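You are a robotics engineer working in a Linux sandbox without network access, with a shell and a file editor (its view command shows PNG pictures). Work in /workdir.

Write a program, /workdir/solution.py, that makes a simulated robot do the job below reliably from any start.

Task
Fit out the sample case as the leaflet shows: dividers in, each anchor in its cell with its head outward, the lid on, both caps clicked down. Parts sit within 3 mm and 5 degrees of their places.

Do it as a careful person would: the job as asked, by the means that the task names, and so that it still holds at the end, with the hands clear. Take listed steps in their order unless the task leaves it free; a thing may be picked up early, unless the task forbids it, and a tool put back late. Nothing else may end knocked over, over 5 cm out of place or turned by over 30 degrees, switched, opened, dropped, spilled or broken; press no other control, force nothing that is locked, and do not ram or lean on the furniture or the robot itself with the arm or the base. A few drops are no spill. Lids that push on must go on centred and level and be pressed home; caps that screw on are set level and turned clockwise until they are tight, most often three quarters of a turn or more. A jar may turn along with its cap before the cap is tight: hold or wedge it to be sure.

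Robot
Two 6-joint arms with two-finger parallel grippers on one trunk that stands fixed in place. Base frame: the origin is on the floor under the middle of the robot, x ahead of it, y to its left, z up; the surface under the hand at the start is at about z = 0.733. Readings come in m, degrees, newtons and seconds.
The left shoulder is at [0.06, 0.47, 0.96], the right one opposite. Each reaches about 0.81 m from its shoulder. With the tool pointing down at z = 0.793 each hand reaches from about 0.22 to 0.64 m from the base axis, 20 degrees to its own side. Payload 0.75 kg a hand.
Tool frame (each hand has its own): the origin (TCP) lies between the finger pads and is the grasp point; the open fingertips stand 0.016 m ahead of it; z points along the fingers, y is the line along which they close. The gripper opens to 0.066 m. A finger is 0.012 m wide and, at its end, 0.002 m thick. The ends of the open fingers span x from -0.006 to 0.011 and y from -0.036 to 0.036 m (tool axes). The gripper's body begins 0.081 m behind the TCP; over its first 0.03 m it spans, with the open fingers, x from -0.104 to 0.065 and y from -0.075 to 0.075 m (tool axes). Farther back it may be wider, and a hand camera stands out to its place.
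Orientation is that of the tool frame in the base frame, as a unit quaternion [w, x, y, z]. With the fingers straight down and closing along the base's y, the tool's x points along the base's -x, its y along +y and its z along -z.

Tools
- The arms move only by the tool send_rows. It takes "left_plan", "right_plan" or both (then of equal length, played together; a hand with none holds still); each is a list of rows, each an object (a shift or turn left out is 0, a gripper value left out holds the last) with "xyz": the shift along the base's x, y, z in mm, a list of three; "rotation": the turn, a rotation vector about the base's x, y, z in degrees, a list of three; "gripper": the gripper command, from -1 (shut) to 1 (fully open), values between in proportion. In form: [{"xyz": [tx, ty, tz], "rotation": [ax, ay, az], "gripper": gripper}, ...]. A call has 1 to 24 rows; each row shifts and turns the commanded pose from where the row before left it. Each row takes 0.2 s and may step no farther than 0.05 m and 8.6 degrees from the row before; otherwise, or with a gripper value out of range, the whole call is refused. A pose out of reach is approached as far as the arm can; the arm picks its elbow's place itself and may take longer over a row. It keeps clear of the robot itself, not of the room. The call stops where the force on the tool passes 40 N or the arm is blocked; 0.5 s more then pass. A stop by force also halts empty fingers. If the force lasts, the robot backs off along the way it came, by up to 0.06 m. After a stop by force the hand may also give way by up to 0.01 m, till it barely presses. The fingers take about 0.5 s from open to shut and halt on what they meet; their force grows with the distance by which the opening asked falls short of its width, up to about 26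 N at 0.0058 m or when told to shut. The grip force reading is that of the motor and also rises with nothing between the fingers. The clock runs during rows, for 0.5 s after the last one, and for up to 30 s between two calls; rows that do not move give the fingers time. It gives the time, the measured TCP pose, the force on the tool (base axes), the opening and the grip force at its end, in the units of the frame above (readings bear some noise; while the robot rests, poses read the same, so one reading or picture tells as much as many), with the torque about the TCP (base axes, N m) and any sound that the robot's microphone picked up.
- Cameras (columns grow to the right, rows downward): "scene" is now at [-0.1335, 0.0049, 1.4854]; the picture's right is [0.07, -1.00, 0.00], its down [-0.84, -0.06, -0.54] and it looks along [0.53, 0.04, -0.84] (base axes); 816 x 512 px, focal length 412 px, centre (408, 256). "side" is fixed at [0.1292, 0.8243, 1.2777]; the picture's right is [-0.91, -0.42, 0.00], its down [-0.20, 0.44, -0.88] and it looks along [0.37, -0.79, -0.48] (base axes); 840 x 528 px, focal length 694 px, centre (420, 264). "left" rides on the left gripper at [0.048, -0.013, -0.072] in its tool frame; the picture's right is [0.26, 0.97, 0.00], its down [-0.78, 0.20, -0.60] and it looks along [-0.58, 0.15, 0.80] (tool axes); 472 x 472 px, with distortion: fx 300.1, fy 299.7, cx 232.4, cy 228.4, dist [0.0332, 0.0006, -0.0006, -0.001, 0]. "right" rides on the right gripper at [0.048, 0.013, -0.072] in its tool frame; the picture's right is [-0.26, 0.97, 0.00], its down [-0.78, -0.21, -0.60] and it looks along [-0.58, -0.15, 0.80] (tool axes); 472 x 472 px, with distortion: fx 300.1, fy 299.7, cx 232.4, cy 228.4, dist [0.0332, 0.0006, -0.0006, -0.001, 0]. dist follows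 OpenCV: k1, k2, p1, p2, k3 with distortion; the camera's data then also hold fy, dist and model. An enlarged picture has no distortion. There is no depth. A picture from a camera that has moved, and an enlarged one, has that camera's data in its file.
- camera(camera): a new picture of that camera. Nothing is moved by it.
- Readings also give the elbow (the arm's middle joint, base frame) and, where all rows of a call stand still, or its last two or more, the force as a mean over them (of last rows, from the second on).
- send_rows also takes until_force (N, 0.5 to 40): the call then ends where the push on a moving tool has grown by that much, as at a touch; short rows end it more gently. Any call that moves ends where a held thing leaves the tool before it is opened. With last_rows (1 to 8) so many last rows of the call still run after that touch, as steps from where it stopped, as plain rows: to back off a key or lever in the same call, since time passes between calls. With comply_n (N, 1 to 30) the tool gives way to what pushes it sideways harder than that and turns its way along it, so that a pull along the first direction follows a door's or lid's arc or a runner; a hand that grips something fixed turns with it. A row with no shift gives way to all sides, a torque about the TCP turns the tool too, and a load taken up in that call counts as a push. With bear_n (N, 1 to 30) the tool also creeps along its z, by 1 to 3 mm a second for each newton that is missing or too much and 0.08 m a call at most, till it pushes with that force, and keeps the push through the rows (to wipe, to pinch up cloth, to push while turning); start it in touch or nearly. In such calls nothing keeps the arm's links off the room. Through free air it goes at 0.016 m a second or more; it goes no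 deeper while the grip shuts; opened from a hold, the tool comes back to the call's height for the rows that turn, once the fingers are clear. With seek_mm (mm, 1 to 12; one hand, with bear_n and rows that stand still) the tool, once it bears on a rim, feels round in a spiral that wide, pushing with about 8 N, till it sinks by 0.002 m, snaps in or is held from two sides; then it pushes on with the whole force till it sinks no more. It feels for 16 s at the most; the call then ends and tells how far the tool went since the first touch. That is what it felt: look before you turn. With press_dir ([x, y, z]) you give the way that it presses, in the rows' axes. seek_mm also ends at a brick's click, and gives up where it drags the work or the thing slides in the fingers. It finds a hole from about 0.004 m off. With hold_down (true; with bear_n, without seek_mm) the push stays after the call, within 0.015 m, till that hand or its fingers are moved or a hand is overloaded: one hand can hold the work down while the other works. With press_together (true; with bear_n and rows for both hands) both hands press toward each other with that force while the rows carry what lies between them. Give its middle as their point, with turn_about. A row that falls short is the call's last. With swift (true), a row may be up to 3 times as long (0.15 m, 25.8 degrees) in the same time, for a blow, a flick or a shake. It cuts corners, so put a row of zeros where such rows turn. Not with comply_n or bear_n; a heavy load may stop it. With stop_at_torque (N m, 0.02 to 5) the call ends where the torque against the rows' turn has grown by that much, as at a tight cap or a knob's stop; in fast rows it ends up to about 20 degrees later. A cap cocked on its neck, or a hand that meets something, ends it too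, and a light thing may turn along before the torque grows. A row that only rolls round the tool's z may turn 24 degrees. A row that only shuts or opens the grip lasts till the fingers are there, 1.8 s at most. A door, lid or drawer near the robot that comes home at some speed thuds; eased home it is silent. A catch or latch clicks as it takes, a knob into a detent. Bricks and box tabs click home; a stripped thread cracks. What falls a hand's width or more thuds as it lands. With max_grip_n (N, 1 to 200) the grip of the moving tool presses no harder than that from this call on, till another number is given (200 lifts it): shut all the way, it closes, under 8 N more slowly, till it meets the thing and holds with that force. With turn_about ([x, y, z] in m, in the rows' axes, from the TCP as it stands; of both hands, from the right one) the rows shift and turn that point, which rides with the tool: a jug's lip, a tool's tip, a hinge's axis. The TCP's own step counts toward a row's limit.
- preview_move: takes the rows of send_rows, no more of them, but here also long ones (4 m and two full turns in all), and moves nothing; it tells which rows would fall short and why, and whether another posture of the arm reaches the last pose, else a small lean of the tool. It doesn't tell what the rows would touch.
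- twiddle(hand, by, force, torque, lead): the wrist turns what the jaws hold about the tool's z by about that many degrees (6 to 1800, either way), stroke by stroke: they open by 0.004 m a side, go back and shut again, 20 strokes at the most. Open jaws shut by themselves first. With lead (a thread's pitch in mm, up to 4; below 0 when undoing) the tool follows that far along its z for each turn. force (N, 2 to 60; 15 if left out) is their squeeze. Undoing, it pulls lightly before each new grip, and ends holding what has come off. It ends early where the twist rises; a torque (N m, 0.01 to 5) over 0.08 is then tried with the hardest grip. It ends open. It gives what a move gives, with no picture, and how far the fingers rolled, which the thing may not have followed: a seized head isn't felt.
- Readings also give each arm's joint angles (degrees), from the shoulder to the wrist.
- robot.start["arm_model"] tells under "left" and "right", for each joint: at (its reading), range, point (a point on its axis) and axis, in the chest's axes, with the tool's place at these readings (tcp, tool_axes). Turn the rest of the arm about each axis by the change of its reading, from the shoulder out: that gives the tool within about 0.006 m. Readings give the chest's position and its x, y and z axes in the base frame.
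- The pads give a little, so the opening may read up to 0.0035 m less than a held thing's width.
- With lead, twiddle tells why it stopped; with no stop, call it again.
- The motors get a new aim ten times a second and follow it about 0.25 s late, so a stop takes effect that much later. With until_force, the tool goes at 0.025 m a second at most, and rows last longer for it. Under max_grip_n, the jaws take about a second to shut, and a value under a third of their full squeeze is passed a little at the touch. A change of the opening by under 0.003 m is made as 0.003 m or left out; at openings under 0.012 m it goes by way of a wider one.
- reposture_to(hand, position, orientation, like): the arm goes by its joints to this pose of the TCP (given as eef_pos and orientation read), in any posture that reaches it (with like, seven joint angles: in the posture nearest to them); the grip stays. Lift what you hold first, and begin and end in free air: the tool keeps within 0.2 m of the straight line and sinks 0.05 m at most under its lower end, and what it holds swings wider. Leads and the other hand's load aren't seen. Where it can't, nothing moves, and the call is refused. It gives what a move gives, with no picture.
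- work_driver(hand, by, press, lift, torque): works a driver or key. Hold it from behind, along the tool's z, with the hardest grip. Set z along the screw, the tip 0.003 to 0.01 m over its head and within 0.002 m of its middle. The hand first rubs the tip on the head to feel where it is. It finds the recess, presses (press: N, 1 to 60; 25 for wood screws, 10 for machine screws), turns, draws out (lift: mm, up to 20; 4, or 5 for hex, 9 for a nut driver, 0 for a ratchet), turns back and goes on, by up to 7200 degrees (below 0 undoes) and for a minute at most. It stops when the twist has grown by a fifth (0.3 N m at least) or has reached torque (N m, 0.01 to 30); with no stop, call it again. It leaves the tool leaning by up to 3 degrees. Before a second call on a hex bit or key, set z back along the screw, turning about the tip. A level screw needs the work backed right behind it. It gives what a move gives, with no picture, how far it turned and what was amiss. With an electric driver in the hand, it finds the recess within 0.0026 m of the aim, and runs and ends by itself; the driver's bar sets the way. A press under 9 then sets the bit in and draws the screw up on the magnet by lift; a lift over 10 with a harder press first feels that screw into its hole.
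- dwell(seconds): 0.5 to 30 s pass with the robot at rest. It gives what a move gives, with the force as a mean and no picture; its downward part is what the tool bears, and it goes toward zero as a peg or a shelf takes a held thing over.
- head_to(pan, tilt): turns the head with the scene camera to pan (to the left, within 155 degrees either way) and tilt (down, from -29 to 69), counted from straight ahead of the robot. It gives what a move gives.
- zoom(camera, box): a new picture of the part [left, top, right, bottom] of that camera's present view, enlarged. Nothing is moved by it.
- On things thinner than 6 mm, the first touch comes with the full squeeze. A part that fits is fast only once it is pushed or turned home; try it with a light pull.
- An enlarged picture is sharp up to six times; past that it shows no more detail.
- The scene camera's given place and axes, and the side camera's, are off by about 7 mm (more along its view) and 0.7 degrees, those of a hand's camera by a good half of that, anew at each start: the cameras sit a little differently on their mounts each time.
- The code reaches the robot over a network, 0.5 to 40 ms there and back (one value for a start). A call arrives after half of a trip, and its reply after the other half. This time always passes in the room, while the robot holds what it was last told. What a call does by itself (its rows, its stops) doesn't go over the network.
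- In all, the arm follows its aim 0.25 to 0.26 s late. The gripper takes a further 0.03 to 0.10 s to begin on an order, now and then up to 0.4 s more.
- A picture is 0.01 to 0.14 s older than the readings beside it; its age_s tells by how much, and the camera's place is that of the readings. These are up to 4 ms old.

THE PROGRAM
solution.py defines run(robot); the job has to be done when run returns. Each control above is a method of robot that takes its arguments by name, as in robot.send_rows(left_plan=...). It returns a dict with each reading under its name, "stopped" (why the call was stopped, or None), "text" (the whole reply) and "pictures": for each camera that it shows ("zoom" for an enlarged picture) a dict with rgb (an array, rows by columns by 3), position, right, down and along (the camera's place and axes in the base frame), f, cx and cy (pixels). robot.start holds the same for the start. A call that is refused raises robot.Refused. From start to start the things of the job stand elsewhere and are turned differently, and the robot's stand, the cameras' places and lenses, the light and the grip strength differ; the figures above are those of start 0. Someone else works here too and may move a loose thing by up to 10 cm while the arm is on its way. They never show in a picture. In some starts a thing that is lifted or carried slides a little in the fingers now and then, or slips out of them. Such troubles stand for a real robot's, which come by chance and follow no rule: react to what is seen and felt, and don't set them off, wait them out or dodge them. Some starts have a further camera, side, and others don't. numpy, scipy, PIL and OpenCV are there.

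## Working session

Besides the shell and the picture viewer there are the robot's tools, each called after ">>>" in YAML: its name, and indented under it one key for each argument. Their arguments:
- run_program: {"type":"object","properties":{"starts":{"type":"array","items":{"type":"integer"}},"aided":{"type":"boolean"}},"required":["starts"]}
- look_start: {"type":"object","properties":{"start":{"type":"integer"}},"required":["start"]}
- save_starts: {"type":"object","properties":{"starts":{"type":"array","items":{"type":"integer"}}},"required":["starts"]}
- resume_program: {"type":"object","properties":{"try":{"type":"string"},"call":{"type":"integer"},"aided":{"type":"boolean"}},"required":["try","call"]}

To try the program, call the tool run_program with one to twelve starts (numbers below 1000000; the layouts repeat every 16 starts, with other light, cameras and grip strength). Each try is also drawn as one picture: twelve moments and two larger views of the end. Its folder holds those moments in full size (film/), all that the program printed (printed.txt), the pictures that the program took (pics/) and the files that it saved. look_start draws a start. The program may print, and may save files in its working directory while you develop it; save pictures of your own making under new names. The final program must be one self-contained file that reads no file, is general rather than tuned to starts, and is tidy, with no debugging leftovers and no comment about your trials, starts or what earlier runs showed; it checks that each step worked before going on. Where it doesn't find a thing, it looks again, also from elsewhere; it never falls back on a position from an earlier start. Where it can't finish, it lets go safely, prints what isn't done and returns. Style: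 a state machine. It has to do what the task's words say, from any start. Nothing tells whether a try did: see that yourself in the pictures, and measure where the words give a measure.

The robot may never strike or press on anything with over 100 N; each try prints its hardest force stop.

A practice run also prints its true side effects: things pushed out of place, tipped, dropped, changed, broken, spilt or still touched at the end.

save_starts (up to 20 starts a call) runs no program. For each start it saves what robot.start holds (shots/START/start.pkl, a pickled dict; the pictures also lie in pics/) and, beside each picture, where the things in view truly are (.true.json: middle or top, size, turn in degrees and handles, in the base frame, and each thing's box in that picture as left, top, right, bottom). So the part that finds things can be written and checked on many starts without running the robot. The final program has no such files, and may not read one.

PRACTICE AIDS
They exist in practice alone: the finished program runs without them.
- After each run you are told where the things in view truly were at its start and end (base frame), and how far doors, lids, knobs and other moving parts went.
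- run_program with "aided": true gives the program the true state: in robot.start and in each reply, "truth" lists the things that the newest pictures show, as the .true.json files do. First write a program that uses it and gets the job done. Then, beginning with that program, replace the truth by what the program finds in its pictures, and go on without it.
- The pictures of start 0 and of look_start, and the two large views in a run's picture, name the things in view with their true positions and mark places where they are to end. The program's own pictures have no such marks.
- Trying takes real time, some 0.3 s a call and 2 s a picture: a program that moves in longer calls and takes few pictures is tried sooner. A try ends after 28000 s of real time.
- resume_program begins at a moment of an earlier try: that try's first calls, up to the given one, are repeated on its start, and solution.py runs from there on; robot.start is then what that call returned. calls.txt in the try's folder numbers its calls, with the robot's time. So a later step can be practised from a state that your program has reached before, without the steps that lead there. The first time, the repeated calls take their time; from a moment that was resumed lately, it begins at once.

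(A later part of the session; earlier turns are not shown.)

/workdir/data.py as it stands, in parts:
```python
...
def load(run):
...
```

```bash
cd /workdir && cat src/80_bench.py
```

```text
# ---------------------------------------------------------------------------------------------- bench

TILES = [box((x, x + 390), (y, y + 440), (0, 40)) for x in (150, 500) for y in (-640, -220, 200)]
HAND_PLAY = spread(2, 2, 2, 0.6, 0.6, 0.6)
GRIP_PLAY = spread(3, 0.4, 3, 1, 4, 0.5)
SEEN = 0.5  # the share of its outline by which a thing counts as seen


class Bench:
    """Knows where the things on the table are, and keeps that up to date by looking."""

    def __init__(self, link, arms):
        self.link, self.arms = link, arms
        self.leaflet, self.case = Leaflet("leaflet", leaflet_shape()), Case("case", case_shape())
        self.rack, self.lid = Rack("rack", rack_shape()), Lid("lid", lid_shape())
        self.dividers = [Divider(self.rack, slot) for slot in range(5)]
        self.anchors = [Anchor(metal, head) for metal in CELL_X for head in CELL_Y]
        self.caps = [Cap(f"{which} cap", cap_shape()) for which in ("first", "second")]
        self.kit = [*self.dividers, *self.anchors, self.lid, *self.caps]
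        self.parts = [self.leaflet, self.case, self.rack, *self.kit]
        self.table, self.levelled, self.label_seen = None, False, False
        self.link.act("head_to", pan=0, tilt=52)
        picture = self.link.picture("scene")
        self.camera = Camera("scene", picture, raised(given_pose(picture), -USUAL_TABLE_HEIGHT))
        self.platform = Body("platform", platform_shape(), inverse(given_pose(picture)), self.camera)
        View(self.camera, picture)

    def found(self):
        return [part for part in self.parts if part.known()]

    def scenery(self):
        return [part for part in self.found() if all(part is not arm.held for arm in self.arms)]

    def group(self, part):
        """A part and what lies in it."""
        return [other for other in self.parts if other is part or other.found and other.parent is part]

    def free_seats(self, part):
        others = [other for other in self.kit if type(other) is type(part) and other is not part]
        return [seat for seat in part.seats if not any(other.sits_in(seat) for other in others)]

    def bodies(self):
        floor = [Body("floor", Beyond(self.table))] * self.levelled
        return self.found() + floor + [self.platform] + [body for arm in self.arms for body in arm.bodies]

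    def close_up(self, points):
        return View(self.camera, self.link.picture("scene", self.camera.box_around(points)))

    def case_views(self, arms):
        """Close-ups of the case by the head's camera and by those of parked arms."""
        views = [self.close_up(self.case.corners(35))]
        self.follow(self.case, views[0])
        for arm in arms:
            arm.update()
            view = arm.view(apply(self.case.world(), box((-135, 135), (-100, 100), (0, 70))))
            if self.locate_hand(arm, view, 600) or self.locate_hand(arm, view, 600, lost=True):
                views.append(view)
        return views

    # Finding things

    def survey(self):
        """Looks over the whole table with the head's camera."""
        overview = Overview([self.close_up(tile) for tile in TILES], self.table)
        self.confirm([part for part in self.scenery() if part.parent is None], overview.views)
        if not self.case.found:
            self.find(self.case, overview)
        if self.case.found and all(arm.calibrated for arm in self.arms):
            self.inspect()
        self.find_missing(overview)

    def confirm(self, parts, views):
        """Forgets the things that should be in sight and are not."""
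        fits = [Fit(views, self.group(part), self.bodies(), {part: part.play * 4}, 4) for part in parts]
        for part, fit in zip(parts, fits):
            if len(fit.misfits()) > 20 and fit.share() < SEEN:
                fit.undo()
                part.found = False

    def inspect(self, closely=False):
        """Looks into the case from three sides: at its label, at what should be there, and for what has gone missing.

        Only when a hand looks in closely are things forgotten that don't show.
        """
        views = self.case_views(self.arms)
        hands = {view.camera.parent: HAND_PLAY for view in views[1:]}
        Fit(views, self.scenery(), self.bodies(), {self.case: self.case.play, **hands}, 3)
        if not any(anchor.seated() for anchor in self.anchors):
            self.read_label(views)
        for part in self.kit:
            if part.in_case():
                fit = self.refit_in_case(part, views)
                part.found = not closely or len(fit.misfits()) < 20 or fit.share() > SEEN
        for part in self.kit:
            if not part.found:
                self.find_in_case(part, views)

    def read_label(self, views):
        """Turns the case's frame, if need be, so that the label is on its -y wall."""
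        votes = 0
        for side, view in itertools.product((-1, 1), views):
            spots = apply(self.case.world(), box(range(-50, 51, 4), [side * CASE_Y], (12, 15, 22, 25)))
            local = apply(inverse(view.camera.world()), spots)
            pixels = view.pixels(local)
            seen = view.contains(pixels, 2) & (np.abs(view.cast(pixels, self.bodies())[0] - local[:, 2]) < 1)
            facing = side * unit((inverse(self.case.world()) @ view.camera.world())[:3, 3] - [0, side * CASE_Y, 0])[1]
            if seen.sum() > 30 and facing > 0.2:
                red = view.tints(view.sample(pixels[None, seen]))[0, :, :2].sum(axis=1) > 0.5
                votes += side * facing * np.clip(red.mean() / 0.25 - 1, -1, 2)
        self.label_seen = self.label_seen or abs(votes) > 0.1
        if votes > 0.1:
            for part in self.parts:
                if part.parent is self.case:
                    part.pose = HALF_TURN @ part.pose
            self.case.pose = self.case.pose @ HALF_TURN

    def find_in_case(self, part, views):
        results = [(0.6, part.pose, part.parent, False)]
        for seat in self.free_seats(part):
            part.pose, part.parent, part.found = seat, self.case, True
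            fit = self.refit_in_case(part, views)
            results.append((fit.share() * (fit.matches() > 25), part.pose, self.case, True))
        _, part.pose, part.parent, part.found = max(results, key=first)

    def refit_in_case(self, part, views):
        """Fits a part in the case. It is taken to rest at its seat's height unless it shows to be stuck higher."""
        last = part.pose
        if not part.seated():
            part.pose = min(part.seats, key=lambda seat: norm(part.miss(seat)))
        fit = self.refit(part, part, views, part.play * 6, [], part.strays)
        resting, part.pose = part.pose, last
        perched = self.refit(part, part, views, spread(3, 3, 4, 3, 3, 2), [], part.perches if fit.share() < 0.6 else [])
        if not part.seated() and perched.share() > max(SEEN, fit.share() + 0.1):
            return perched
        part.pose = resting
        return fit

    def find_missing(self, overview):
        for part in (self.case, self.rack, self.lid, self.leaflet):
            if not part.found:
                self.find(part, overview)
        if not self.levelled:
            self.level(overview)
        racked = [divider for divider in self.dividers if divider.parent is self.rack and self.rack.found]
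        for divider in racked:
            divider.found = True
        self.confirm(racked, overview.views)
        for metal in CELL_X:
            self.find_anchors([a for a in self.anchors if a.metal == metal and not a.found], overview)
        for part in self.caps + self.dividers:
            if not part.found:
                self.find(part, overview)

    def level(self, overview):
        """Corrects the head camera's height and tilt so that the big things lie flat on the table."""
        free = {part: spread(20, 20, rz=2) if part.parent is None else spread(2, 0.3) for part in self.found()}
        for reach in (6, 3):
            Fit(overview.views, [part for part in self.found() if part is not self.leaflet], self.bodies(),
                {**free, self.camera: spread(3, 3, 15, 1, 1, 1)}, reach)
        overview.layers.clear()
        self.table = overview.table = overview.find_table()
        self.levelled = True

    def try_poses(self, part, poses, views):
        """Fits a missing part from some poses. Gives the best share of its outline seen, and that pose."""
        targets, free = self.group(part), {part: spread(8, 8, rz=6)}
        if not self.levelled:
            free[self.camera] = spread(0, 0, 15)
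        reaches, results = (25, 12, 4) if part.shape.high[1] > 50 else (12, 4), []
        for pose in poses:
            part.place(pose)
            fits = [Fit(views, targets, self.bodies() + targets, free, reach) for reach in reaches]
            pose, sight, eye = part.pose, part.middle() - self.camera.pose[:3, 3], self.camera.pose[2, 3]
            fits[0].undo()
            parallax = sight[:2] / sight[2] * (eye - self.camera.pose[2, 3])
            results.append((fits[-1].share(), shift(*parallax) @ pose))
        return max(results, key=first)

    def find(self, part, overview):
        """Seeks a part by its own colours, and then as anything that covers as much of the table."""
        plan = [apply(inverse(part.world()), member.corners()) * [1, 1, 0] for member in self.group(part)]
        spots = (spot for pattern in (part.pattern, [(ANY_COLOUR, plan)])
                 for spot, _ in overview.search(pattern, part.height, self.bodies(), 3, part.turns))
        best = part.proof, part.pose, part.parent, False
        for spot in spots:
            share, pose = self.try_poses(part, [spot @ lie for lie in part.lies], overview.views)
            if part is self.rack:
                share, pose = self.try_poses(part, [pose @ shift(y=k * RACK_PITCH) for k in (-1, 0, 1)], overview.views)
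            best = max(best, (share, pose, None, True), key=first)
            if share > 0.7:
                break
        _, part.pose, part.parent, part.found = best
        self.label_seen &= part is not self.case or any(anchor.seated() for anchor in self.anchors)

    def find_anchors(self, anchors, overview):
        """Finds anchors of one metal, and tells them apart by their heads."""
        if not anchors:
            return
        spots = overview.search(anchors[0].pattern, Anchor.height, self.bodies(), len(anchors) + 1, Anchor.turns)
        scores, results = np.zeros((len(spots), len(anchors))), {}
        for row, (spot, _) in enumerate(spots):
            view = overview.views[0]
            if view.camera is self.camera:
                view = self.close_up(apply(spot, patch(60, 20)))
            for column, anchor in enumerate(anchors):
                share, anchor.pose = self.try_poses(anchor, [spot @ lie for lie in anchor.lies], [view])
                mismatch = view.mismatch(anchor, Anchor.HEAD, self.bodies())
                scores[row, column] = (share > anchor.proof) * (share - mismatch)
                results[row, column] = anchor.pose, scores[row, column] > 0.3
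        for row, column in zip(*linear_sum_assignment(-scores)):
            anchors[column].pose, anchors[column].found = results[row, column]

    # Looking from a hand

    def locate_hand(self, arm, view, depth=200, lost=False):
        """Fits a hand's pose to what its camera sees at about that depth. Tells whether it fitted."""
        doubt, predicted = arm.calibration.doubt(arm.drive.joints()) + lost * np.diag(3 * HAND_PLAY) ** 2, arm.hand.pose
        deviations = np.repeat([np.sqrt(np.trace(doubt[k:k + 3, k:k + 3]) / 3) for k in (0, 3)], 3)
        reach = min(25.0, 2.5 * (deviations[0] + depth * deviations[3]))
        guesses = np.random.default_rng(0).multivariate_normal(np.zeros(6), 2 * doubt, 24 if deviations[0] > 4 else 0)
        results = []
        for guess in [np.zeros(6), *guesses]:
            arm.hand.pose = moved(predicted, guess)
            for distance in (reach, 8) if reach > 8 else (reach,):
                fit = Fit([view], self.scenery(), self.bodies(), {arm.hand: deviations}, distance)
            results.append((fit.share(), arm.hand.pose))
            if fit.share() > 0.7:
                break
        share, pose = max(results, key=first)
        arm.hand.pose = pose if share > 0.4 else predicted
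        return share > 0.4

    def refit(self, part, frame, views, play, guesses, far_guesses=()):
        """Fits a part by moving a frame, from where that is and from guesses around it. Gives the best fit."""
        start, results = frame.pose, []
        for guess, enough in [(g, 0.93) for g in (spread(), *guesses)] + [(g, 0.7) for g in far_guesses]:
            if results and max(results, key=first)[0] > enough:
                break
            frame.pose = start
            frame.nudge(guess)
            for reach in (5, 3):
                fit = Fit(views, [part], self.bodies(), {frame: play}, reach)
            results.append((fit.share() - 0.01 * bool(results), frame.pose, fit))
        _, frame.pose, fit = max(results, key=first)
        return fit

    def refit_in_hand(self, arm, views):
        """Fits a held part. It is taken not to have slipped or rolled unless that clearly shows."""
        part = arm.held
        best = self.refit(part, arm.grip, views, GRIP_PLAY, SLIDES)
        doubts = [(arm.grip, PINCH, GRIP_PLAY, part.slips)] * (best.share() < 0.7)
        doubts += [(part, part.pose, part.twist * 3, [part.twist * k for k in (-5, 5, -10, 10)])] * any(part.twist)
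        for frame, start, play, guesses in doubts:
            last, frame.pose = frame.pose, start
            fit = self.refit(part, frame, views, play, guesses)
            if fit.share() > best.share() + 0.08:
                best = fit
            else:
                frame.pose = last
        return best

    def follow(self, part, view):
        """Refits a thing that may have shifted a little on the table, in a view of the head's camera."""
        before, results = part.pose, []
        for reach in (3, 12, 25):
            part.pose = before
            Fit([view], [part], self.bodies(), {part: spread(reach, reach, rz=reach / 3)}, reach)
            fit = Fit([view], [part], self.bodies(), {part: spread(1, 1, rz=0.3)}, 3)
            if len(fit.misfits()) < 20 or fit.share() > 0.72:
                return
            results.append((fit.share(), part.pose))
        share, part.pose = max(results, key=first)
        if share < SEEN:
            part.pose = before
            raise Setback(f"the {part.name} is not where it was")

    def look(self, arm, part=None):
        """Measures the hand, the part that it holds or is about to take, and what lies around them."""
        around = arm.hand.pose[:3, 3] if part is None else part.middle()
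        at_case = part is not None and norm(around - self.case.middle()) < 170
        views = [arm.view()] + (self.case_views([other for other in self.arms if other is not arm]) if at_case else
                                [self.close_up(apply(shift(*around[:2], 30), patch(130, 200)))])
        free = {other: other.play for other in self.scenery()}
        free.update({view.camera.parent: HAND_PLAY for view in views if view.camera is not self.camera})
        if not self.locate_hand(arm, views[0]) and part is None:
            raise Setback(f"the {arm.side} camera does not see what it should")
        if part is not None:
            if part is arm.held:
                fit = self.refit_in_hand(arm, views)
                free[arm.grip], free[part] = spread(1, 0.3, 1, 0.5, 1, 0.3), part.twist
            elif part.parent is self.case:
                fit = self.refit_in_case(part, views)
            else:
                fit = self.refit(part, part, views, part.play * 6, part.strays)
            if fit.share() < 0.4:
                part.found = part.parent is not self.case
                raise Setback(f"the {part.name} is not where it was")
        fit = Fit(views, self.found(), self.bodies(), free, 3)
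        for each in self.arms:
            if each.hand in free:
                each.seen_at(fit.covariance(each.hand) if fit.share(camera=each.camera) > 0.4 else None)
        return fit

    def search(self, arm):
        """Looks for missing things with the camera of a hand."""
        view = arm.view()
        self.locate_hand(arm, view)
        overview = Overview([view])
        self.table = overview.table = overview.table | self.table
        self.find_missing(overview)
```

```bash
cd /workdir && awk '$1>=900 && $1<=945' runs/057_start167/printed.txt | cut -c1-200; cat > tmp/t70.py <<'E'
import pickle,sys,numpy as np
log=pickle.load(open(f'runs/{sys.argv[1]}/log.pkl','rb')); last=None
for i,(n,a,o) in enumerate(log):
    for t in o.get('truth') or []:
        if t['name']==sys.argv[2]:
            s=(t['centre'],t['yaw'],t.get('tilt'),t.get('size'))
            if s!=last: print(i,s); last=s
E
./py tmp/t70.py 057_start167 "silver countersunk anchor" | head -12; ls runs/057_start167 | grep -E 'o09[01]|o11' | tr '\n' ' '
```

```text
 900 1203 look l silver stud anchor 0.91 0.96 0.86 0.97 1.00 0.96 dh [ 0.3  0.  -0.1 -0.1 -0.2  0. ]
 900 1203 SEATED silver stud anchor [-0.7 -0.3  0.  -0.7 -0.2  0. ] true [-0.9  0.1 -0.1] roll 0
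 900 1203 SEAT silver countersunk anchor left [-3.  0.] roll -0
 901 1208   go [387.  91.  81.] miss [ 0.6 -0.6  1.9 -0.   0.  -0.1]
 903 1215   go [435. 353.  54.] miss [ 1.9 -1.   2.   0.3  0.3  0.1]
 905 1215 look l silver countersunk anchor 0.57 0.89 0.00 0.42 0.73 0.00 dh [ 0.2 -0.3  1.  -0.   0.1  0.1]
 906 1218   go [433. 349.  46.] miss [1.7 0.9 1.4 0.2 0.1 0.1]
 908 1218 look l silver countersunk anchor 0.73 0.88 0.00 0.65 0.67 0.00 dh [0.2 0.1 0.4 0.  0.  0.3]
 909 1221   go [434. 348.  22.] miss [-0.8  1.3 -0.2 -0.1  0.1  0.3]
 910 1222   go [434. 348.  22.] miss [ 0.4  0.3  0.3 -0.2  0.2  0.5]
 912 1222 look l silver countersunk anchor 0.71 0.89 0.00 0.62 0.70 0.00 dh [-0.   0.1 -0.3 -0.  -0.   0.1]
 913 1224   gap 0 -> 13.3 33.1
 914 1226   go [434. 349.  47.] miss [-1.5  0.7 -0.4  0.2  0.2 -0.4]
 915 1228   go [433. 349. 112.] miss [-0.8  0.1  0.2  0.  -0.   0.2]
 916 1231   go [422. 105. 112.] miss [-0.3 -0.4 -0.6  0.3  0.3 -0.3]
 919 1231 look l silver countersunk anchor 0.88 0.94 0.85 0.71 0.41 0.32 dh [-0.6  0.5 -1.4 -0.1  0.1 -0.4] grip [ 9.1 -0.3 -2.9 -0.1  4.4  0. ]
 920 1238   go [421. 113.  69.] miss [ 1.2  0.7  1.  -0.1 -0.2  0. ]
 923 1238 look l silver countersunk anchor 0.93 0.95 0.86 0.76 0.70 0.43 dh [ 0.1 -0.2 -0.1 -0.1  0.3  0.1] grip [10.  -0.3 -2.6 -0.1  4.9  0. ]
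 926 1238 look l silver countersunk anchor 0.95 0.94 0.86 0.89 0.55 0.41 dh [ 0.  -0.  -0.1 -0.   0.  -0. ] grip [15.2 -0.3 -2.4 -0.1  6.8 -0.1]
 927 1246   go [421. 119.  40.] miss [ 0.8 -0.7  0.7 -0.2 -0.1  0.2]
 928 1247   go [421. 119.  40.] miss [ 0.4 -0.6 -0.1 -0.2  0.   0.2]
 929 1248   go [421. 119.  40.] miss [-1.7 -0.9  0.1  0.3  0.1 -0.2]
 930 1250   go [421. 119.  40.] miss [-1.2 -1.   0.   0.3  0.1 -0.6]
 933 1250 look l silver countersunk anchor 0.87 0.95 0.85 0.92 0.50 0.75 dh [ 0.   0.8  0.4 -0.2 -0.1  0. ] grip [18.6 -0.4 -4.  -0.1  4.5 -0. ]
 934 1253   go [420. 123.  38.] miss [-2.  -3.4 -0.8  0.1 -0.2 -0.2]
 935 1255   go [420. 123.  38.] miss [-2.  -3.4 -0.7 -0.1 -0.2 -0.2]
 936 1256   go [420. 123.  38.] miss [-2.2 -3.3 -0.5 -0.1 -0.2 -0.4]
 937 1257   go [420. 123.  38.] miss [-2.2 -3.3 -0.4 -0.2 -0.1 -0.4]
 940 1257 look l silver countersunk anchor 0.86 0.95 0.85 0.92 0.59 0.60 dh [ 0.4  0.1 -0.2  0.   0.1 -0.1] grip [18.7 -0.4 -3.9 -0.1  4.2  0. ]
 941 1261   go [420. 123.  38.] miss [-1.6 -3.4  0.  -0.2  0.  -0.6]
 942 1263   go [420. 123.  38.] miss [-1.9 -3.3  0.4 -0.4 -0.1 -0.5]
 943 1264   go [420. 123.  38.] miss [-1.7 -3.5  0.3 -0.4 -0.1 -0.4]
 944 1265   go [420. 123.  38.] miss [-1.8 -3.4  0.4 -0.4 -0.1 -0.3]
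0 ([0.434, 0.336, 0.732], -113.0, 87, [0.024, 0.024, 0.098])
913 ([0.434, 0.336, 0.732], -114.0, 87, [0.024, 0.024, 0.098])
914 ([0.432, 0.337, 0.757], -120.0, 87, [0.024, 0.024, 0.098])
915 ([0.432, 0.337, 0.822], -119.0, 87, [0.024, 0.024, 0.098])
916 ([0.43, 0.092, 0.821], -90.0, 87, [0.024, 0.024, 0.098])
920 ([0.431, 0.101, 0.78], 79.0, 91, [0.024, 0.024, 0.098])
927 ([0.43, 0.106, 0.751], 86.0, 94, [0.024, 0.024, 0.098])
928 ([0.43, 0.106, 0.75], 86.0, 94, [0.024, 0.024, 0.098])
929 ([0.428, 0.106, 0.75], 88.0, 94, [0.024, 0.024, 0.098])
934 ([0.427, 0.106, 0.748], 78.0, 92, [0.024, 0.024, 0.098])
936 ([0.427, 0.106, 0.748], 74.0, 92, [0.024, 0.024, 0.098])
937 ([0.427, 0.106, 0.748], 76.0, 92, [0.024, 0.024, 0.098])
o0900.jpg o0905.jpg o0908.jpg o0912.jpg o0919.jpg o1111.jpg o1114.jpg o1119.jpg o1123.jpg o1127.jpg o1131.jpg o1135.jpg o1139.jpg o1143.jpg o1147.jpg o1151.jpg o1157.jpg o1168.jpg o1173.jpg o1180.jpg o1184.jpg o1191.jpg o1195.jpg o1199.jpg 
```

View /workdir/runs/057_start167/o0908.jpg

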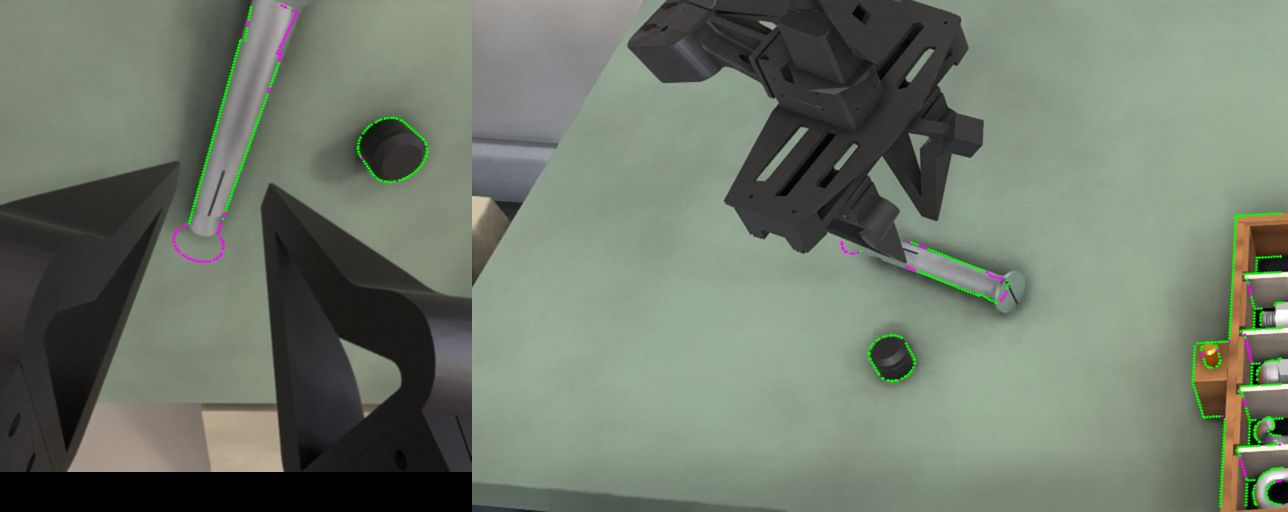

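View /workdir/runs/057_start167/o0923.jpg

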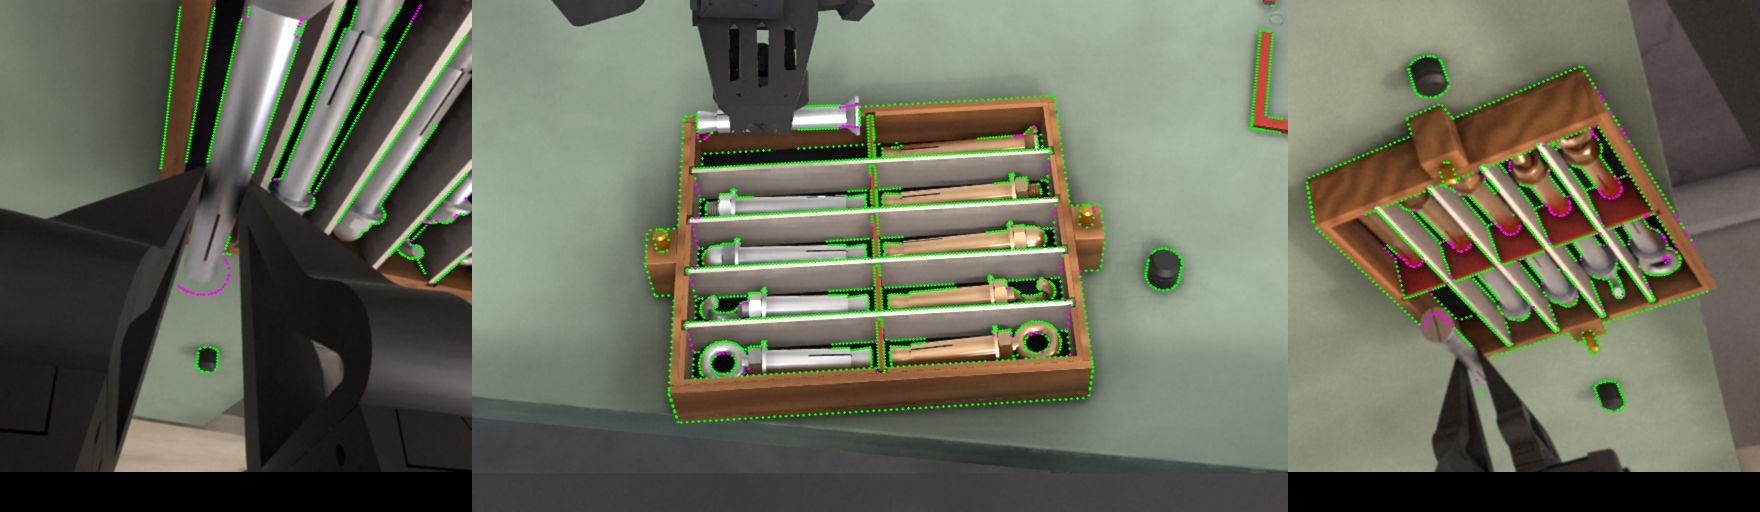

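```bash
cd /workdir && cat src/30_vision.py; cat replay.py; cat tmp/t65.py; grep -nE 'SURVEY|SEARCH|Setback' runs/057_start167/printed.txt | cut -c1-260 | head
```

```text
# --------------------------------------------------------------------------------------------- vision

# Per colour, counted from the table's green: mean log(red / green), log(blue / green) and log(brightness),
# their standard deviations, and the correlation of the first two.
PALETTE = np.array([
    [0.00, 0.00, -0.10, 0.032, 0.042, 0.35, -0.45],
    [0.46, -0.29, -0.42, 0.065, 0.080, 0.40, -0.3],
    [0.04, 0.29, -0.70, 0.045, 0.060, 0.35, -0.6],
    [1.00, -0.08, -0.55, 0.200, 0.070, 0.40, -0.2],
    [0.15, 0.025, -0.05, 0.040, 0.040, 0.45, -0.4],
    [0.12, 0.10, -1.05, 0.045, 0.055, 0.30, -0.3],
    [0.27, -0.14, 0.00, 0.070, 0.070, 0.40, -0.5],
    [0.085, 0.12, 0.15, 0.045, 0.045, 0.38, 0.1],
    [0.45, -0.93, -0.45, 0.140, 0.250, 0.45, -0.7],
    [0.335, -0.215, -0.75, 0.045, 0.055, 0.35, -0.4],
    [0.11, 0.07, 0.35, 0.045, 0.050, 0.35, -0.3],
])
# In the case's narrow cells there is deep shade, and the metals mirror the wood.
CELL_PALETTE = PALETTE.copy()
CELL_PALETTE[[FELT, WHITE, GOLD, SILVER]] = [
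    [0.14, 0.16, -1.80, 0.070, 0.080, 0.45, -0.6],
    [0.19, 0.03, -0.60, 0.050, 0.040, 0.30, -0.4],
    [0.62, -0.55, -0.45, 0.090, 0.120, 0.35, -0.7],
    [0.30, -0.10, -0.20, 0.110, 0.120, 0.35, -0.85],
]
# The lid's pane lays a grey veil over what is behind it.
PANE_PALETTE = PALETTE.copy()
PANE_PALETTE[[TABLE, WOOD, FELT, RED, WHITE, GOLD, SILVER, BRASS, RACK]] = [
    [0.03, 0.08, -0.25, 0.045, 0.045, 0.25, -0.3],
    [0.20, 0.02, -0.38, 0.050, 0.050, 0.22, -0.5],
    [0.09, 0.10, -0.52, 0.030, 0.045, 0.18, -0.5],
    [0.43, 0.04, -0.20, 0.120, 0.045, 0.25, 0.0],
    [0.08, 0.08, -0.10, 0.030, 0.045, 0.35, -0.5],
    [0.18, -0.05, -0.05, 0.040, 0.055, 0.25, -0.5],
    [0.03, 0.12, 0.20, 0.040, 0.055, 0.30, -0.5],
    [0.27, -0.20, -0.30, 0.060, 0.150, 0.25, -0.5],
    [0.20, 0.00, -0.35, 0.050, 0.055, 0.25, -0.5],
]
EDGE_MARGIN = 3  # pixels from an edge at which the colours of its sides are read
EDGE_DOUBT = 2.2, 1.1  # in pixels and in mm, for a point whose neighbours share its errors
CLOSE_RANGE = 140.0  # nearer to a camera than this, a misfit of a pixel counts for less
MIRROR_DEPTH = 6  # pixels along its outline in which silver may mirror the table


def tints(rgb):
    """log(red / green), log(blue / green) and log(brightness)."""
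    logs = np.log(rgb + 8.0)
    return np.stack([logs[..., 0] - logs[..., 1], logs[..., 2] - logs[..., 1],
                     np.log(rgb.mean(axis=-1) + 8.0)], axis=-1)


def unlikeness(tint, colour):
    """The squared distance of tints from a row of a palette, in standard deviations."""
    model = colour.astype(np.float32)
    z, rho = (tint - model[..., :3]) / model[..., 3:6], model[..., 6]
    return (z[..., 0] ** 2 - 2 * rho * z[..., 0] * z[..., 1] + z[..., 1] ** 2) / (1 - rho ** 2) + z[..., 2] ** 2


class Camera(Frame):
    """A camera's frame (x right, y down, z ahead) and the tint in which it sees the table."""

    def __init__(self, name, picture, pose, parent=None):
        super().__init__(pose, parent)
        self.name, self.f = name, picture["f"]
        self.centre = np.array([picture["cx"], picture["cy"]])
        self.size = np.array(picture["rgb"].shape[1::-1])
        self.first_tint = self.last_tint = None

    def table_tint(self, rgb):
        """In the first picture, the commonest of the greenest tints; later on, the one that is nearest to the last."""
        tint = tints(cv2.resize(rgb, None, fx=0.125, fy=0.125, interpolation=cv2.INTER_AREA)).reshape(-1, 3)
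        tint = tint[tint[:, 2] >= min(np.log(45), tint[:, 2].max())]
        purple, guess = tint[:, 0] + tint[:, 1], self.last_tint
        if guess is None:
            guesses = tint[purple < np.percentile(purple, 5) + 0.06][::8]
            counts = (np.linalg.norm(guesses[:, None, :2] - tint[:, :2], axis=2) < 0.02).sum(axis=1)
            self.first_tint = guess = guesses[np.argmax(counts)]
        tint = tint[np.abs(purple - self.first_tint[:2].sum()) < 0.09]
        for radius in (0.05, 0.03):
            near = np.linalg.norm(tint[:, :2] - guess[:2], axis=1) < radius
            if near.sum() > 60:
                guess = np.median(tint[near], axis=0)
        self.last_tint = guess
        return guess

    def box_around(self, points):
        """The part of the camera's full view that holds the points, or None if they are out of view."""
        local = apply(inverse(self.world()), points)
        pixels = local[:, :2] / np.maximum(local[:, 2:], 10) * self.f + self.centre
        low, high = np.maximum(pixels.min(axis=0), 0), np.minimum(pixels.max(axis=0), self.size)
        if np.any(high <= low):
            return None
        half = self.size * np.max(np.r_[(high - low) / self.size, 1 / 6]) / 2
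        middle = np.clip((low + high) / 2, half, self.size - half)
        return [int(round(v)) for v in np.r_[middle - half, middle + half]]


def given_pose(picture):
    """The camera's pose in the base frame, as the robot tells it."""
    axes = np.column_stack([picture["right"], picture["down"], picture["along"]])
    return pose_of(np.array(picture["position"]) * 1000, Rotation.from_matrix(axes).as_matrix())


class View:
    """A picture without distortion, and the camera that took it."""

    def __init__(self, camera, picture):
        self.camera, self.f = camera, picture["f"]
        self.centre = np.array([picture["cx"], picture["cy"]]) - 0.5
        self.rgb = cv2.GaussianBlur(np.asarray(picture["rgb"], np.float32), (0, 0), 0.7)
        self.size = np.array(self.rgb.shape[1::-1])
        self.table_tint = camera.table_tint(self.rgb)

    def tints(self, rgb):
        return tints(rgb) - self.table_tint.astype(np.float32)

    def pixels(self, local):
        return local[..., :2] / np.maximum(local[..., 2:], 1e-3) * self.f + self.centre

    def project(self, points):
        return self.pixels(apply(inverse(self.camera.world()), points))

    def scale_at(self, body):
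        """About how many pixels a mm of a body takes up."""
        return self.f / max(norm(body.world()[:3, 3] - self.camera.world()[:3, 3]), 90)

    def rays(self, pixels):
        return np.column_stack([(pixels - self.centre) / self.f, np.ones(len(pixels))])

    def contains(self, pixels, margin=0):
        return np.all((pixels >= margin) & (pixels <= self.size - 1 - margin), axis=-1)

    def sample(self, pixels):
        pixels = pixels.astype(np.float32)
        return cv2.remap(self.rgb, pixels[..., 0], pixels[..., 1], cv2.INTER_LINEAR, borderMode=cv2.BORDER_REPLICATE)

    def cast(self, pixels, bodies):
        """The depth and the colour that the models predict at the pixels, and whether that lies behind a pane."""
        rays, eye = self.rays(pixels), self.camera.world()
        depth, colour, pane_depth = np.full(len(rays), np.inf), np.full(len(rays), TABLE), np.inf
        for body in bodies:
            local = inverse(body.world()) @ eye
            its_depth, its_colour = body.shape.hit(local[:3, 3], rays @ local[:3, :3].T)
            nearer = its_depth < depth
            depth[nearer], colour[nearer] = its_depth[nearer], its_colour[nearer]
            if body.pane:
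                pane_depth = body.pane.hit(local[:3, 3], rays @ local[:3, :3].T)[0]
        return depth, colour, pane_depth < depth

    def mismatch(self, body, points, bodies):
        """The share of some points in and around a body that are hidden, or show the table for it or it for that."""
        local = apply(inverse(self.camera.world()) @ body.world(), points)
        pixels, own = self.pixels(local), body.shape.colours[0]
        depth, colour, _ = self.cast(pixels, [body, *bodies])
        tint = self.tints(self.sample(pixels[None]))[0]
        bare = unlikeness(tint, PALETTE[TABLE]) < unlikeness(tint, PALETTE[own])
        hidden = ~self.contains(pixels) | (colour != own) & (depth < local[:, 2])
        return np.mean(hidden | (colour == np.where(bare, own, TABLE)))

    def silhouette(self, body, count):
        """Points spread along the silhouettes of a body's pieces (camera frame), and their outward normals."""
        shape, local = body.shape, inverse(self.camera.world()) @ body.world()
        facing = shape.planes @ inverse(local)[:, 3] > 0
        edges = shape.edges[facing[shape.edges[:, 2]] != facing[shape.edges[:, 3]]]
        a, b = apply(local, shape.points[edges[:, 0]]), apply(local, shape.points[edges[:, 1]])
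        across = np.cross(a, b)
        across *= -np.sign(np.sum(across * apply(local, shape.middles[edges[:, 4]]), axis=1))[:, None]
        low, high = (5 - self.centre) / self.f, (self.size - 6 - self.centre) / self.f
        walls = np.array([[1, 0, -low[0]], [0, 1, -low[1]], [-1, 0, high[0]], [0, -1, high[1]]])
        at_a, rate = a @ walls.T, (b - a) @ walls.T + 1e-12
        begin = np.maximum(np.where(rate > 0, -at_a / rate, 0).max(axis=1), 0)
        end = np.minimum(np.where(rate < 0, -at_a / rate, 1).min(axis=1), 1)
        seen = end > begin
        a, b, across = (a + (b - a) * begin[:, None])[seen], (a + (b - a) * end[:, None])[seen], across[seen]
        lengths = np.linalg.norm(self.pixels(b) - self.pixels(a), axis=1)
        spacing, ends = max(3.0, lengths.sum() / count), np.cumsum(lengths)
        marks = np.arange(spacing / 2, lengths.sum() - 1e-6, spacing)
        edge = np.searchsorted(ends, marks)
        share = ((ends[edge] - marks) / lengths[edge])[:, None]
        weight_a, weight_b = share / a[edge, 2:], (1 - share) / b[edge, 2:]
        normals = across[edge, :2] / (np.linalg.norm(across[edge, :2], axis=1, keepdims=True) + 1e-12)
        return (a[edge] * weight_a + b[edge] * weight_b) / (weight_a + weight_b), normals


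class Outline:
    """The places where a view should show a body's edge, and the matching edges that it shows near them."""

    def __init__(self, view, body, bodies, reach):
        self.view, self.body, self.reach = view, body, int(np.ceil(reach))
        local, normals = view.silhouette(body, 1600 if len(body.shape.pieces) > 20 else 450)
        pixels = view.pixels(local)
        probes = [pixels + normals * offset for offset in (-EDGE_MARGIN, 0.4, EDGE_MARGIN + 1)]
        depth, colour, veiled = (v.reshape(3, -1) for v in view.cast(np.vstack(probes), bodies))
        keep = ((depth[1] > local[:, 2] * (1 - 2 / view.f) - 0.5) & (colour[1] == colour[2])
                & (colour[0] != colour[2]) & np.isin(colour[0], body.shape.colours) & np.all(colour != UNKNOWN, axis=0))
        self.points = apply(inverse(body.world()) @ view.camera.world(), local[keep])
        self.pixels, self.normals = pixels[keep], normals[keep]
        self.colours, self.veiled = colour[::2, keep, None], veiled[::2, keep, None, None]
        self.count = int(keep.sum())
        self.offsets, self.quality = self.find_edges() if self.count else (None, None)
        self.misfit = np.full(self.count, np.inf)

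    def find_edges(self):
        """Along each normal, the offsets of the three likeliest edges, and how likely they are."""
        margin, depth = EDGE_MARGIN, MIRROR_DEPTH if SILVER in self.body.shape.colours else 0
        steps = np.arange(-self.reach - margin - depth, self.reach + margin + 1)
        line = self.pixels[:, None] + steps[None, :, None] * self.normals[:, None]
        along = (self.normals[:, ::-1] * [1, -1])[:, None]
        rgb = np.mean([self.view.sample(line + along * k) for k in (-1.5, 0, 1.5)], axis=0)
        tint = self.view.tints(rgb)
        plain, in_cell = (unlikeness(tint, np.where(self.veiled, PANE_PALETTE[self.colours], palette[self.colours]))
                          for palette in (PALETTE, CELL_PALETTE))
        as_inside, as_outside = np.minimum(plain, in_cell + 2)
        inward = 1 / (1 + ((as_inside + 3) / (as_outside + 3)) ** 2)
        within, without = inward / (1 + (as_inside / 30) ** 2), (1 - inward) / (1 + (as_outside / 30) ** 2)
        match = (np.max([within[:, k:k + 2 * self.reach + 1] for k in range(depth + 1)], axis=0)
                 * without[:, depth + 2 * margin:])
        change = rgb[:, depth + 2:] - rgb[:, depth:-2]
        change = np.linalg.norm(change - 0.7 * change.mean(axis=2, keepdims=True), axis=2)
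        before, here, after = (change[:, margin - 1 + k:change.shape[1] - margin + 1 + k] for k in (-1, 0, 1))
        score = match * ((here >= before) & (here > after)) * here / (here + 6)
        best = np.argsort(-score, axis=1)[:, :3]
        fraction = (after - before) / (2 * np.maximum(2 * here - before - after, 1e-6))
        return best - self.reach + np.take_along_axis(fraction, best, 1), np.take_along_axis(score, best, 1)

    def common_shift(self):
        """The offsets along the normals under the one shift in the picture that suits the most edges."""
        width = max(1.5, self.reach / 7)
        steps = np.arange(-7, 8) * self.reach / 7
        shifts = np.array([s for s in itertools.product(steps, steps) if norm(s) <= self.reach + 0.1])
        offsets = shifts @ self.normals.T
        votes = (self.quality / (1 + ((self.offsets - offsets[..., None]) / width) ** 2)).max(axis=2).sum(axis=1)
        return offsets[np.argmax(votes * (1 - 0.15 * np.linalg.norm(shifts, axis=1) / self.reach))]

    def equations(self, frames, width, expected=0.0):
        """The misfits in pixels, their weights, and how they change with small motions of the frames."""
        view, eye = self.view, self.view.camera.world()
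        world = apply(self.body.world(), self.points)
        local = apply(inverse(eye), world)
        misfits = self.offsets - np.sum((view.pixels(local) - self.pixels) * self.normals, axis=1)[:, None]
        weights = self.quality * (self.quality > 0.08) / (1 + ((misfits.T - expected).T / width) ** 2) ** 2
        pick = np.arange(self.count), weights.argmax(axis=1)
        self.misfit = np.where(weights[pick] > 0, misfits[pick] * np.minimum(local[:, 2] / CLOSE_RANGE, 1), np.inf)
        slope = np.column_stack([self.normals, -np.sum(self.normals * local[:, :2], axis=1) / local[:, 2]])
        slope = (slope * view.f / local[:, 2:]) @ eye[:3, :3].T
        rows = np.zeros((self.count, 6 * len(frames)))
        for i, frame in enumerate(frames):
            sign = (frame in self.body.lineage()) - (frame in view.camera.lineage())
            if sign:
                pose = frame.world()
                rows[:, 6 * i:6 * i + 3] = sign * slope @ pose[:3, :3]
                rows[:, 6 * i + 3:6 * i + 6] = sign * np.cross(world - pose[:3, 3], slope) @ pose[:3, :3]
        variance = EDGE_DOUBT[0] ** 2 + (EDGE_DOUBT[1] * view.scale_at(self.body)) ** 2
        return misfits[pick], weights[pick] / variance, rows


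class Fit:
    """Moves the free frames until the targets' outlines lie on the edges that the views show.

    free gives for each such frame how far it may be off, as standard deviations in its level axes.
    bodies are all that may be in the pictures. reach is how far off an edge is sought, in mm at the target.
    """

    def __init__(self, views, targets, bodies, free, reach):
        self.frames = list(free)
        self.before = [frame.pose for frame in self.frames]
        self.stiffness = block_diag(*[frame.level_axes().T @ np.diag(1 / np.maximum(free[frame], 1e-5) ** 2)
                                      @ frame.level_axes() for frame in self.frames])
        self.information = self.stiffness
        reaches = [reach]
        while reaches[-1] > 1.6:
            reaches.append(reaches[-1] / 3)
        for stage, distance in enumerate(reaches):
            outlines = (Outline(view, body, bodies, np.clip(distance * view.scale_at(body), 4, 70))
                        for view in views for body in targets)
            self.outlines = [outline for outline in outlines if outline.count >= 4]
            if stage == 0 and reach > 2:
                self.step(0.3, [outline.common_shift() for outline in self.outlines])
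            for width in (0.4, 0.25, 0.15, 0.1):
                self.step(width)

    def step(self, width, expected=None):
        local = [difference(inverse(before) @ frame.pose, np.eye(4)) for frame, before in zip(self.frames, self.before)]
        matrix, vector = self.stiffness.copy(), -self.stiffness @ np.concatenate(local)
        for i, outline in enumerate(self.outlines):
            misfits, weights, rows = outline.equations(self.frames, max(1.2, width * outline.reach),
                                                       0.0 if expected is None else expected[i])
            matrix += rows.T @ (rows * weights[:, None])
            vector += rows.T @ (weights * misfits)
        self.information = matrix
        for frame, change in zip(self.frames, np.linalg.solve(matrix, vector).reshape(-1, 6)):
            frame.pose = frame.pose @ moved(np.eye(4), change)

    def misfits(self, body=None, camera=None):
        return np.concatenate([np.zeros(0)] + [o.misfit for o in self.outlines
                                               if body in (None, o.body) and camera in (None, o.view.camera)])

    def matches(self, body=None, camera=None):
        """How many points of the outline lie on an edge."""
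        return int(np.sum(np.abs(self.misfits(body, camera)) < 1.5))

    def share(self, body=None, camera=None):
        """The share of the outline that lies on an edge."""
        return self.matches(body, camera) / max(len(self.misfits(body, camera)), 10)

    def covariance(self, frame):
        at = 6 * self.frames.index(frame)
        return np.linalg.inv(self.information)[at:at + 6, at:at + 6]

    def undo(self):
        for frame, pose in zip(self.frames, self.before):
            frame.pose = pose


"""Replay(run).at(i): bench as it was before the look whose last picture is log entry i"""
from core import *; import core, data, pickle, copy
exec(open('/workdir/dev.py').read().split('def tpose')[0]); exec('def frames_of' + open('/workdir/dev.py').read().split('def frames_of')[1].split('def snap')[0])
class Replay:
    class Refused(Exception): pass
    def __init__(s, run):
        s.log, P = data.load(run); s.P = {o['i']: o for o in P}; s.start = dict(s.log[0][2]); s.start['pictures'] = {c: dict(p, rgb=np.zeros(p['shape'])) for c, p in s.start['pictures'].items()}
        s.snaps = {i: o['snap'][-1] for i, (n, k, o) in enumerate(s.log) if 'snap' in o}; s.i = 0
        s.link = Link(s); s.b = b = Bench(s.link, [Arm(s.link, k) for k in ('left', 'right')])
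    def head_to(s, **k): return s.start
    def zoom(s, camera, box):
        s.i = min(i for i in s.P if i > s.i and s.P[i]['cam'] == camera); return dict(pictures={'zoom': data.pic(s.P[s.i])})
    def at(s, i):
        s.i = i = max(k for k in s.snaps if k < i); S = s.snaps[i]; F = frames_of(s.b); s.link.readings = s.P[min(k for k in s.P if k > i)]['last']
        for n, (pose, par, found, tint) in S['frames'].items(): F[n].pose, F[n].parent, F[n].found, F[n].last_tint, F[n].first_tint = pose, F.get(par), found, tint, tint
        for a in s.b.arms:
            c = a.calibration; c.errors, c.covariance, a.correction, h = S['arms'][a.side]; a.plan = Plan(a, F[h], None, None, True) if h else None; a.calibrated = True; c.chain = c.given.adjusted(c.errors); c.sightings = []
        s.b.table = S['table']; w = S['what']; s.what = w
        if w[0] == 'look': s.arm, s.part = s.b.arms[w[1] == 'right'], F.get(w[2])
        return s.b
    def look(s, i): s.at(i); return s.b.look(s.arm, s.part, *s.what[3], **s.what[4])
import sys,re,time; sys.path.insert(0,'/workdir')
from replay import *
np.set_printoptions(precision=1,suppress=True,linewidth=200)
R=Replay('runs/'+sys.argv[1]); b=R.at(int(sys.argv[2])+1); b.levelled=b.label_seen=True; print(R.what)
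real=Bench.try_poses
def tp(s,part,poses,views):
    r=real(s,part,poses,views); print('  try',part.name,poses[0][:3,3],'%.2f'%r[0],r[1][:3,3],round(yaw_of(r[1])/DEG),round(roll_of(r[1])/DEG)); return r
Bench.try_poses=tp
b.survey(); print([p.name for p in b.parts if not p.known()])
T=[t for n,k,o in R.log[:R.i+1] for t in o.get('truth') or [] if 'divider' in t['name']][-8:]
for t in {str(t['centre']):t for t in T}.values(): print(t['name'],t['centre'],t['yaw'],t.get('tilt'))
3:  26   15 SURVEY missing [] case [543. -10.] 84 False 84.0
36:  83  130 SURVEY missing [] case [543. -10.] 84 True 84.0
122: 195  292 SURVEY missing [] case [543. -10.] 84 True 84.0
126:Setback: the case is not where it was.
129: 212  319 SURVEY missing [] case [447.  14.] 83 True 84.0
156: 264  373 SURVEY missing [] case [352.  40.] 93 True 94.0
646:Setback: the left hand does not come to rest at the silver countersunk anchor.
651: 985 1312 SURVEY missing [] case [353.  46.] 95 True 95.0
697:Setback: the left hand does not come to rest at the silver countersunk anchor.
702:1062 1417 SURVEY missing [] case [353.  46.] 95 True 95.0
```

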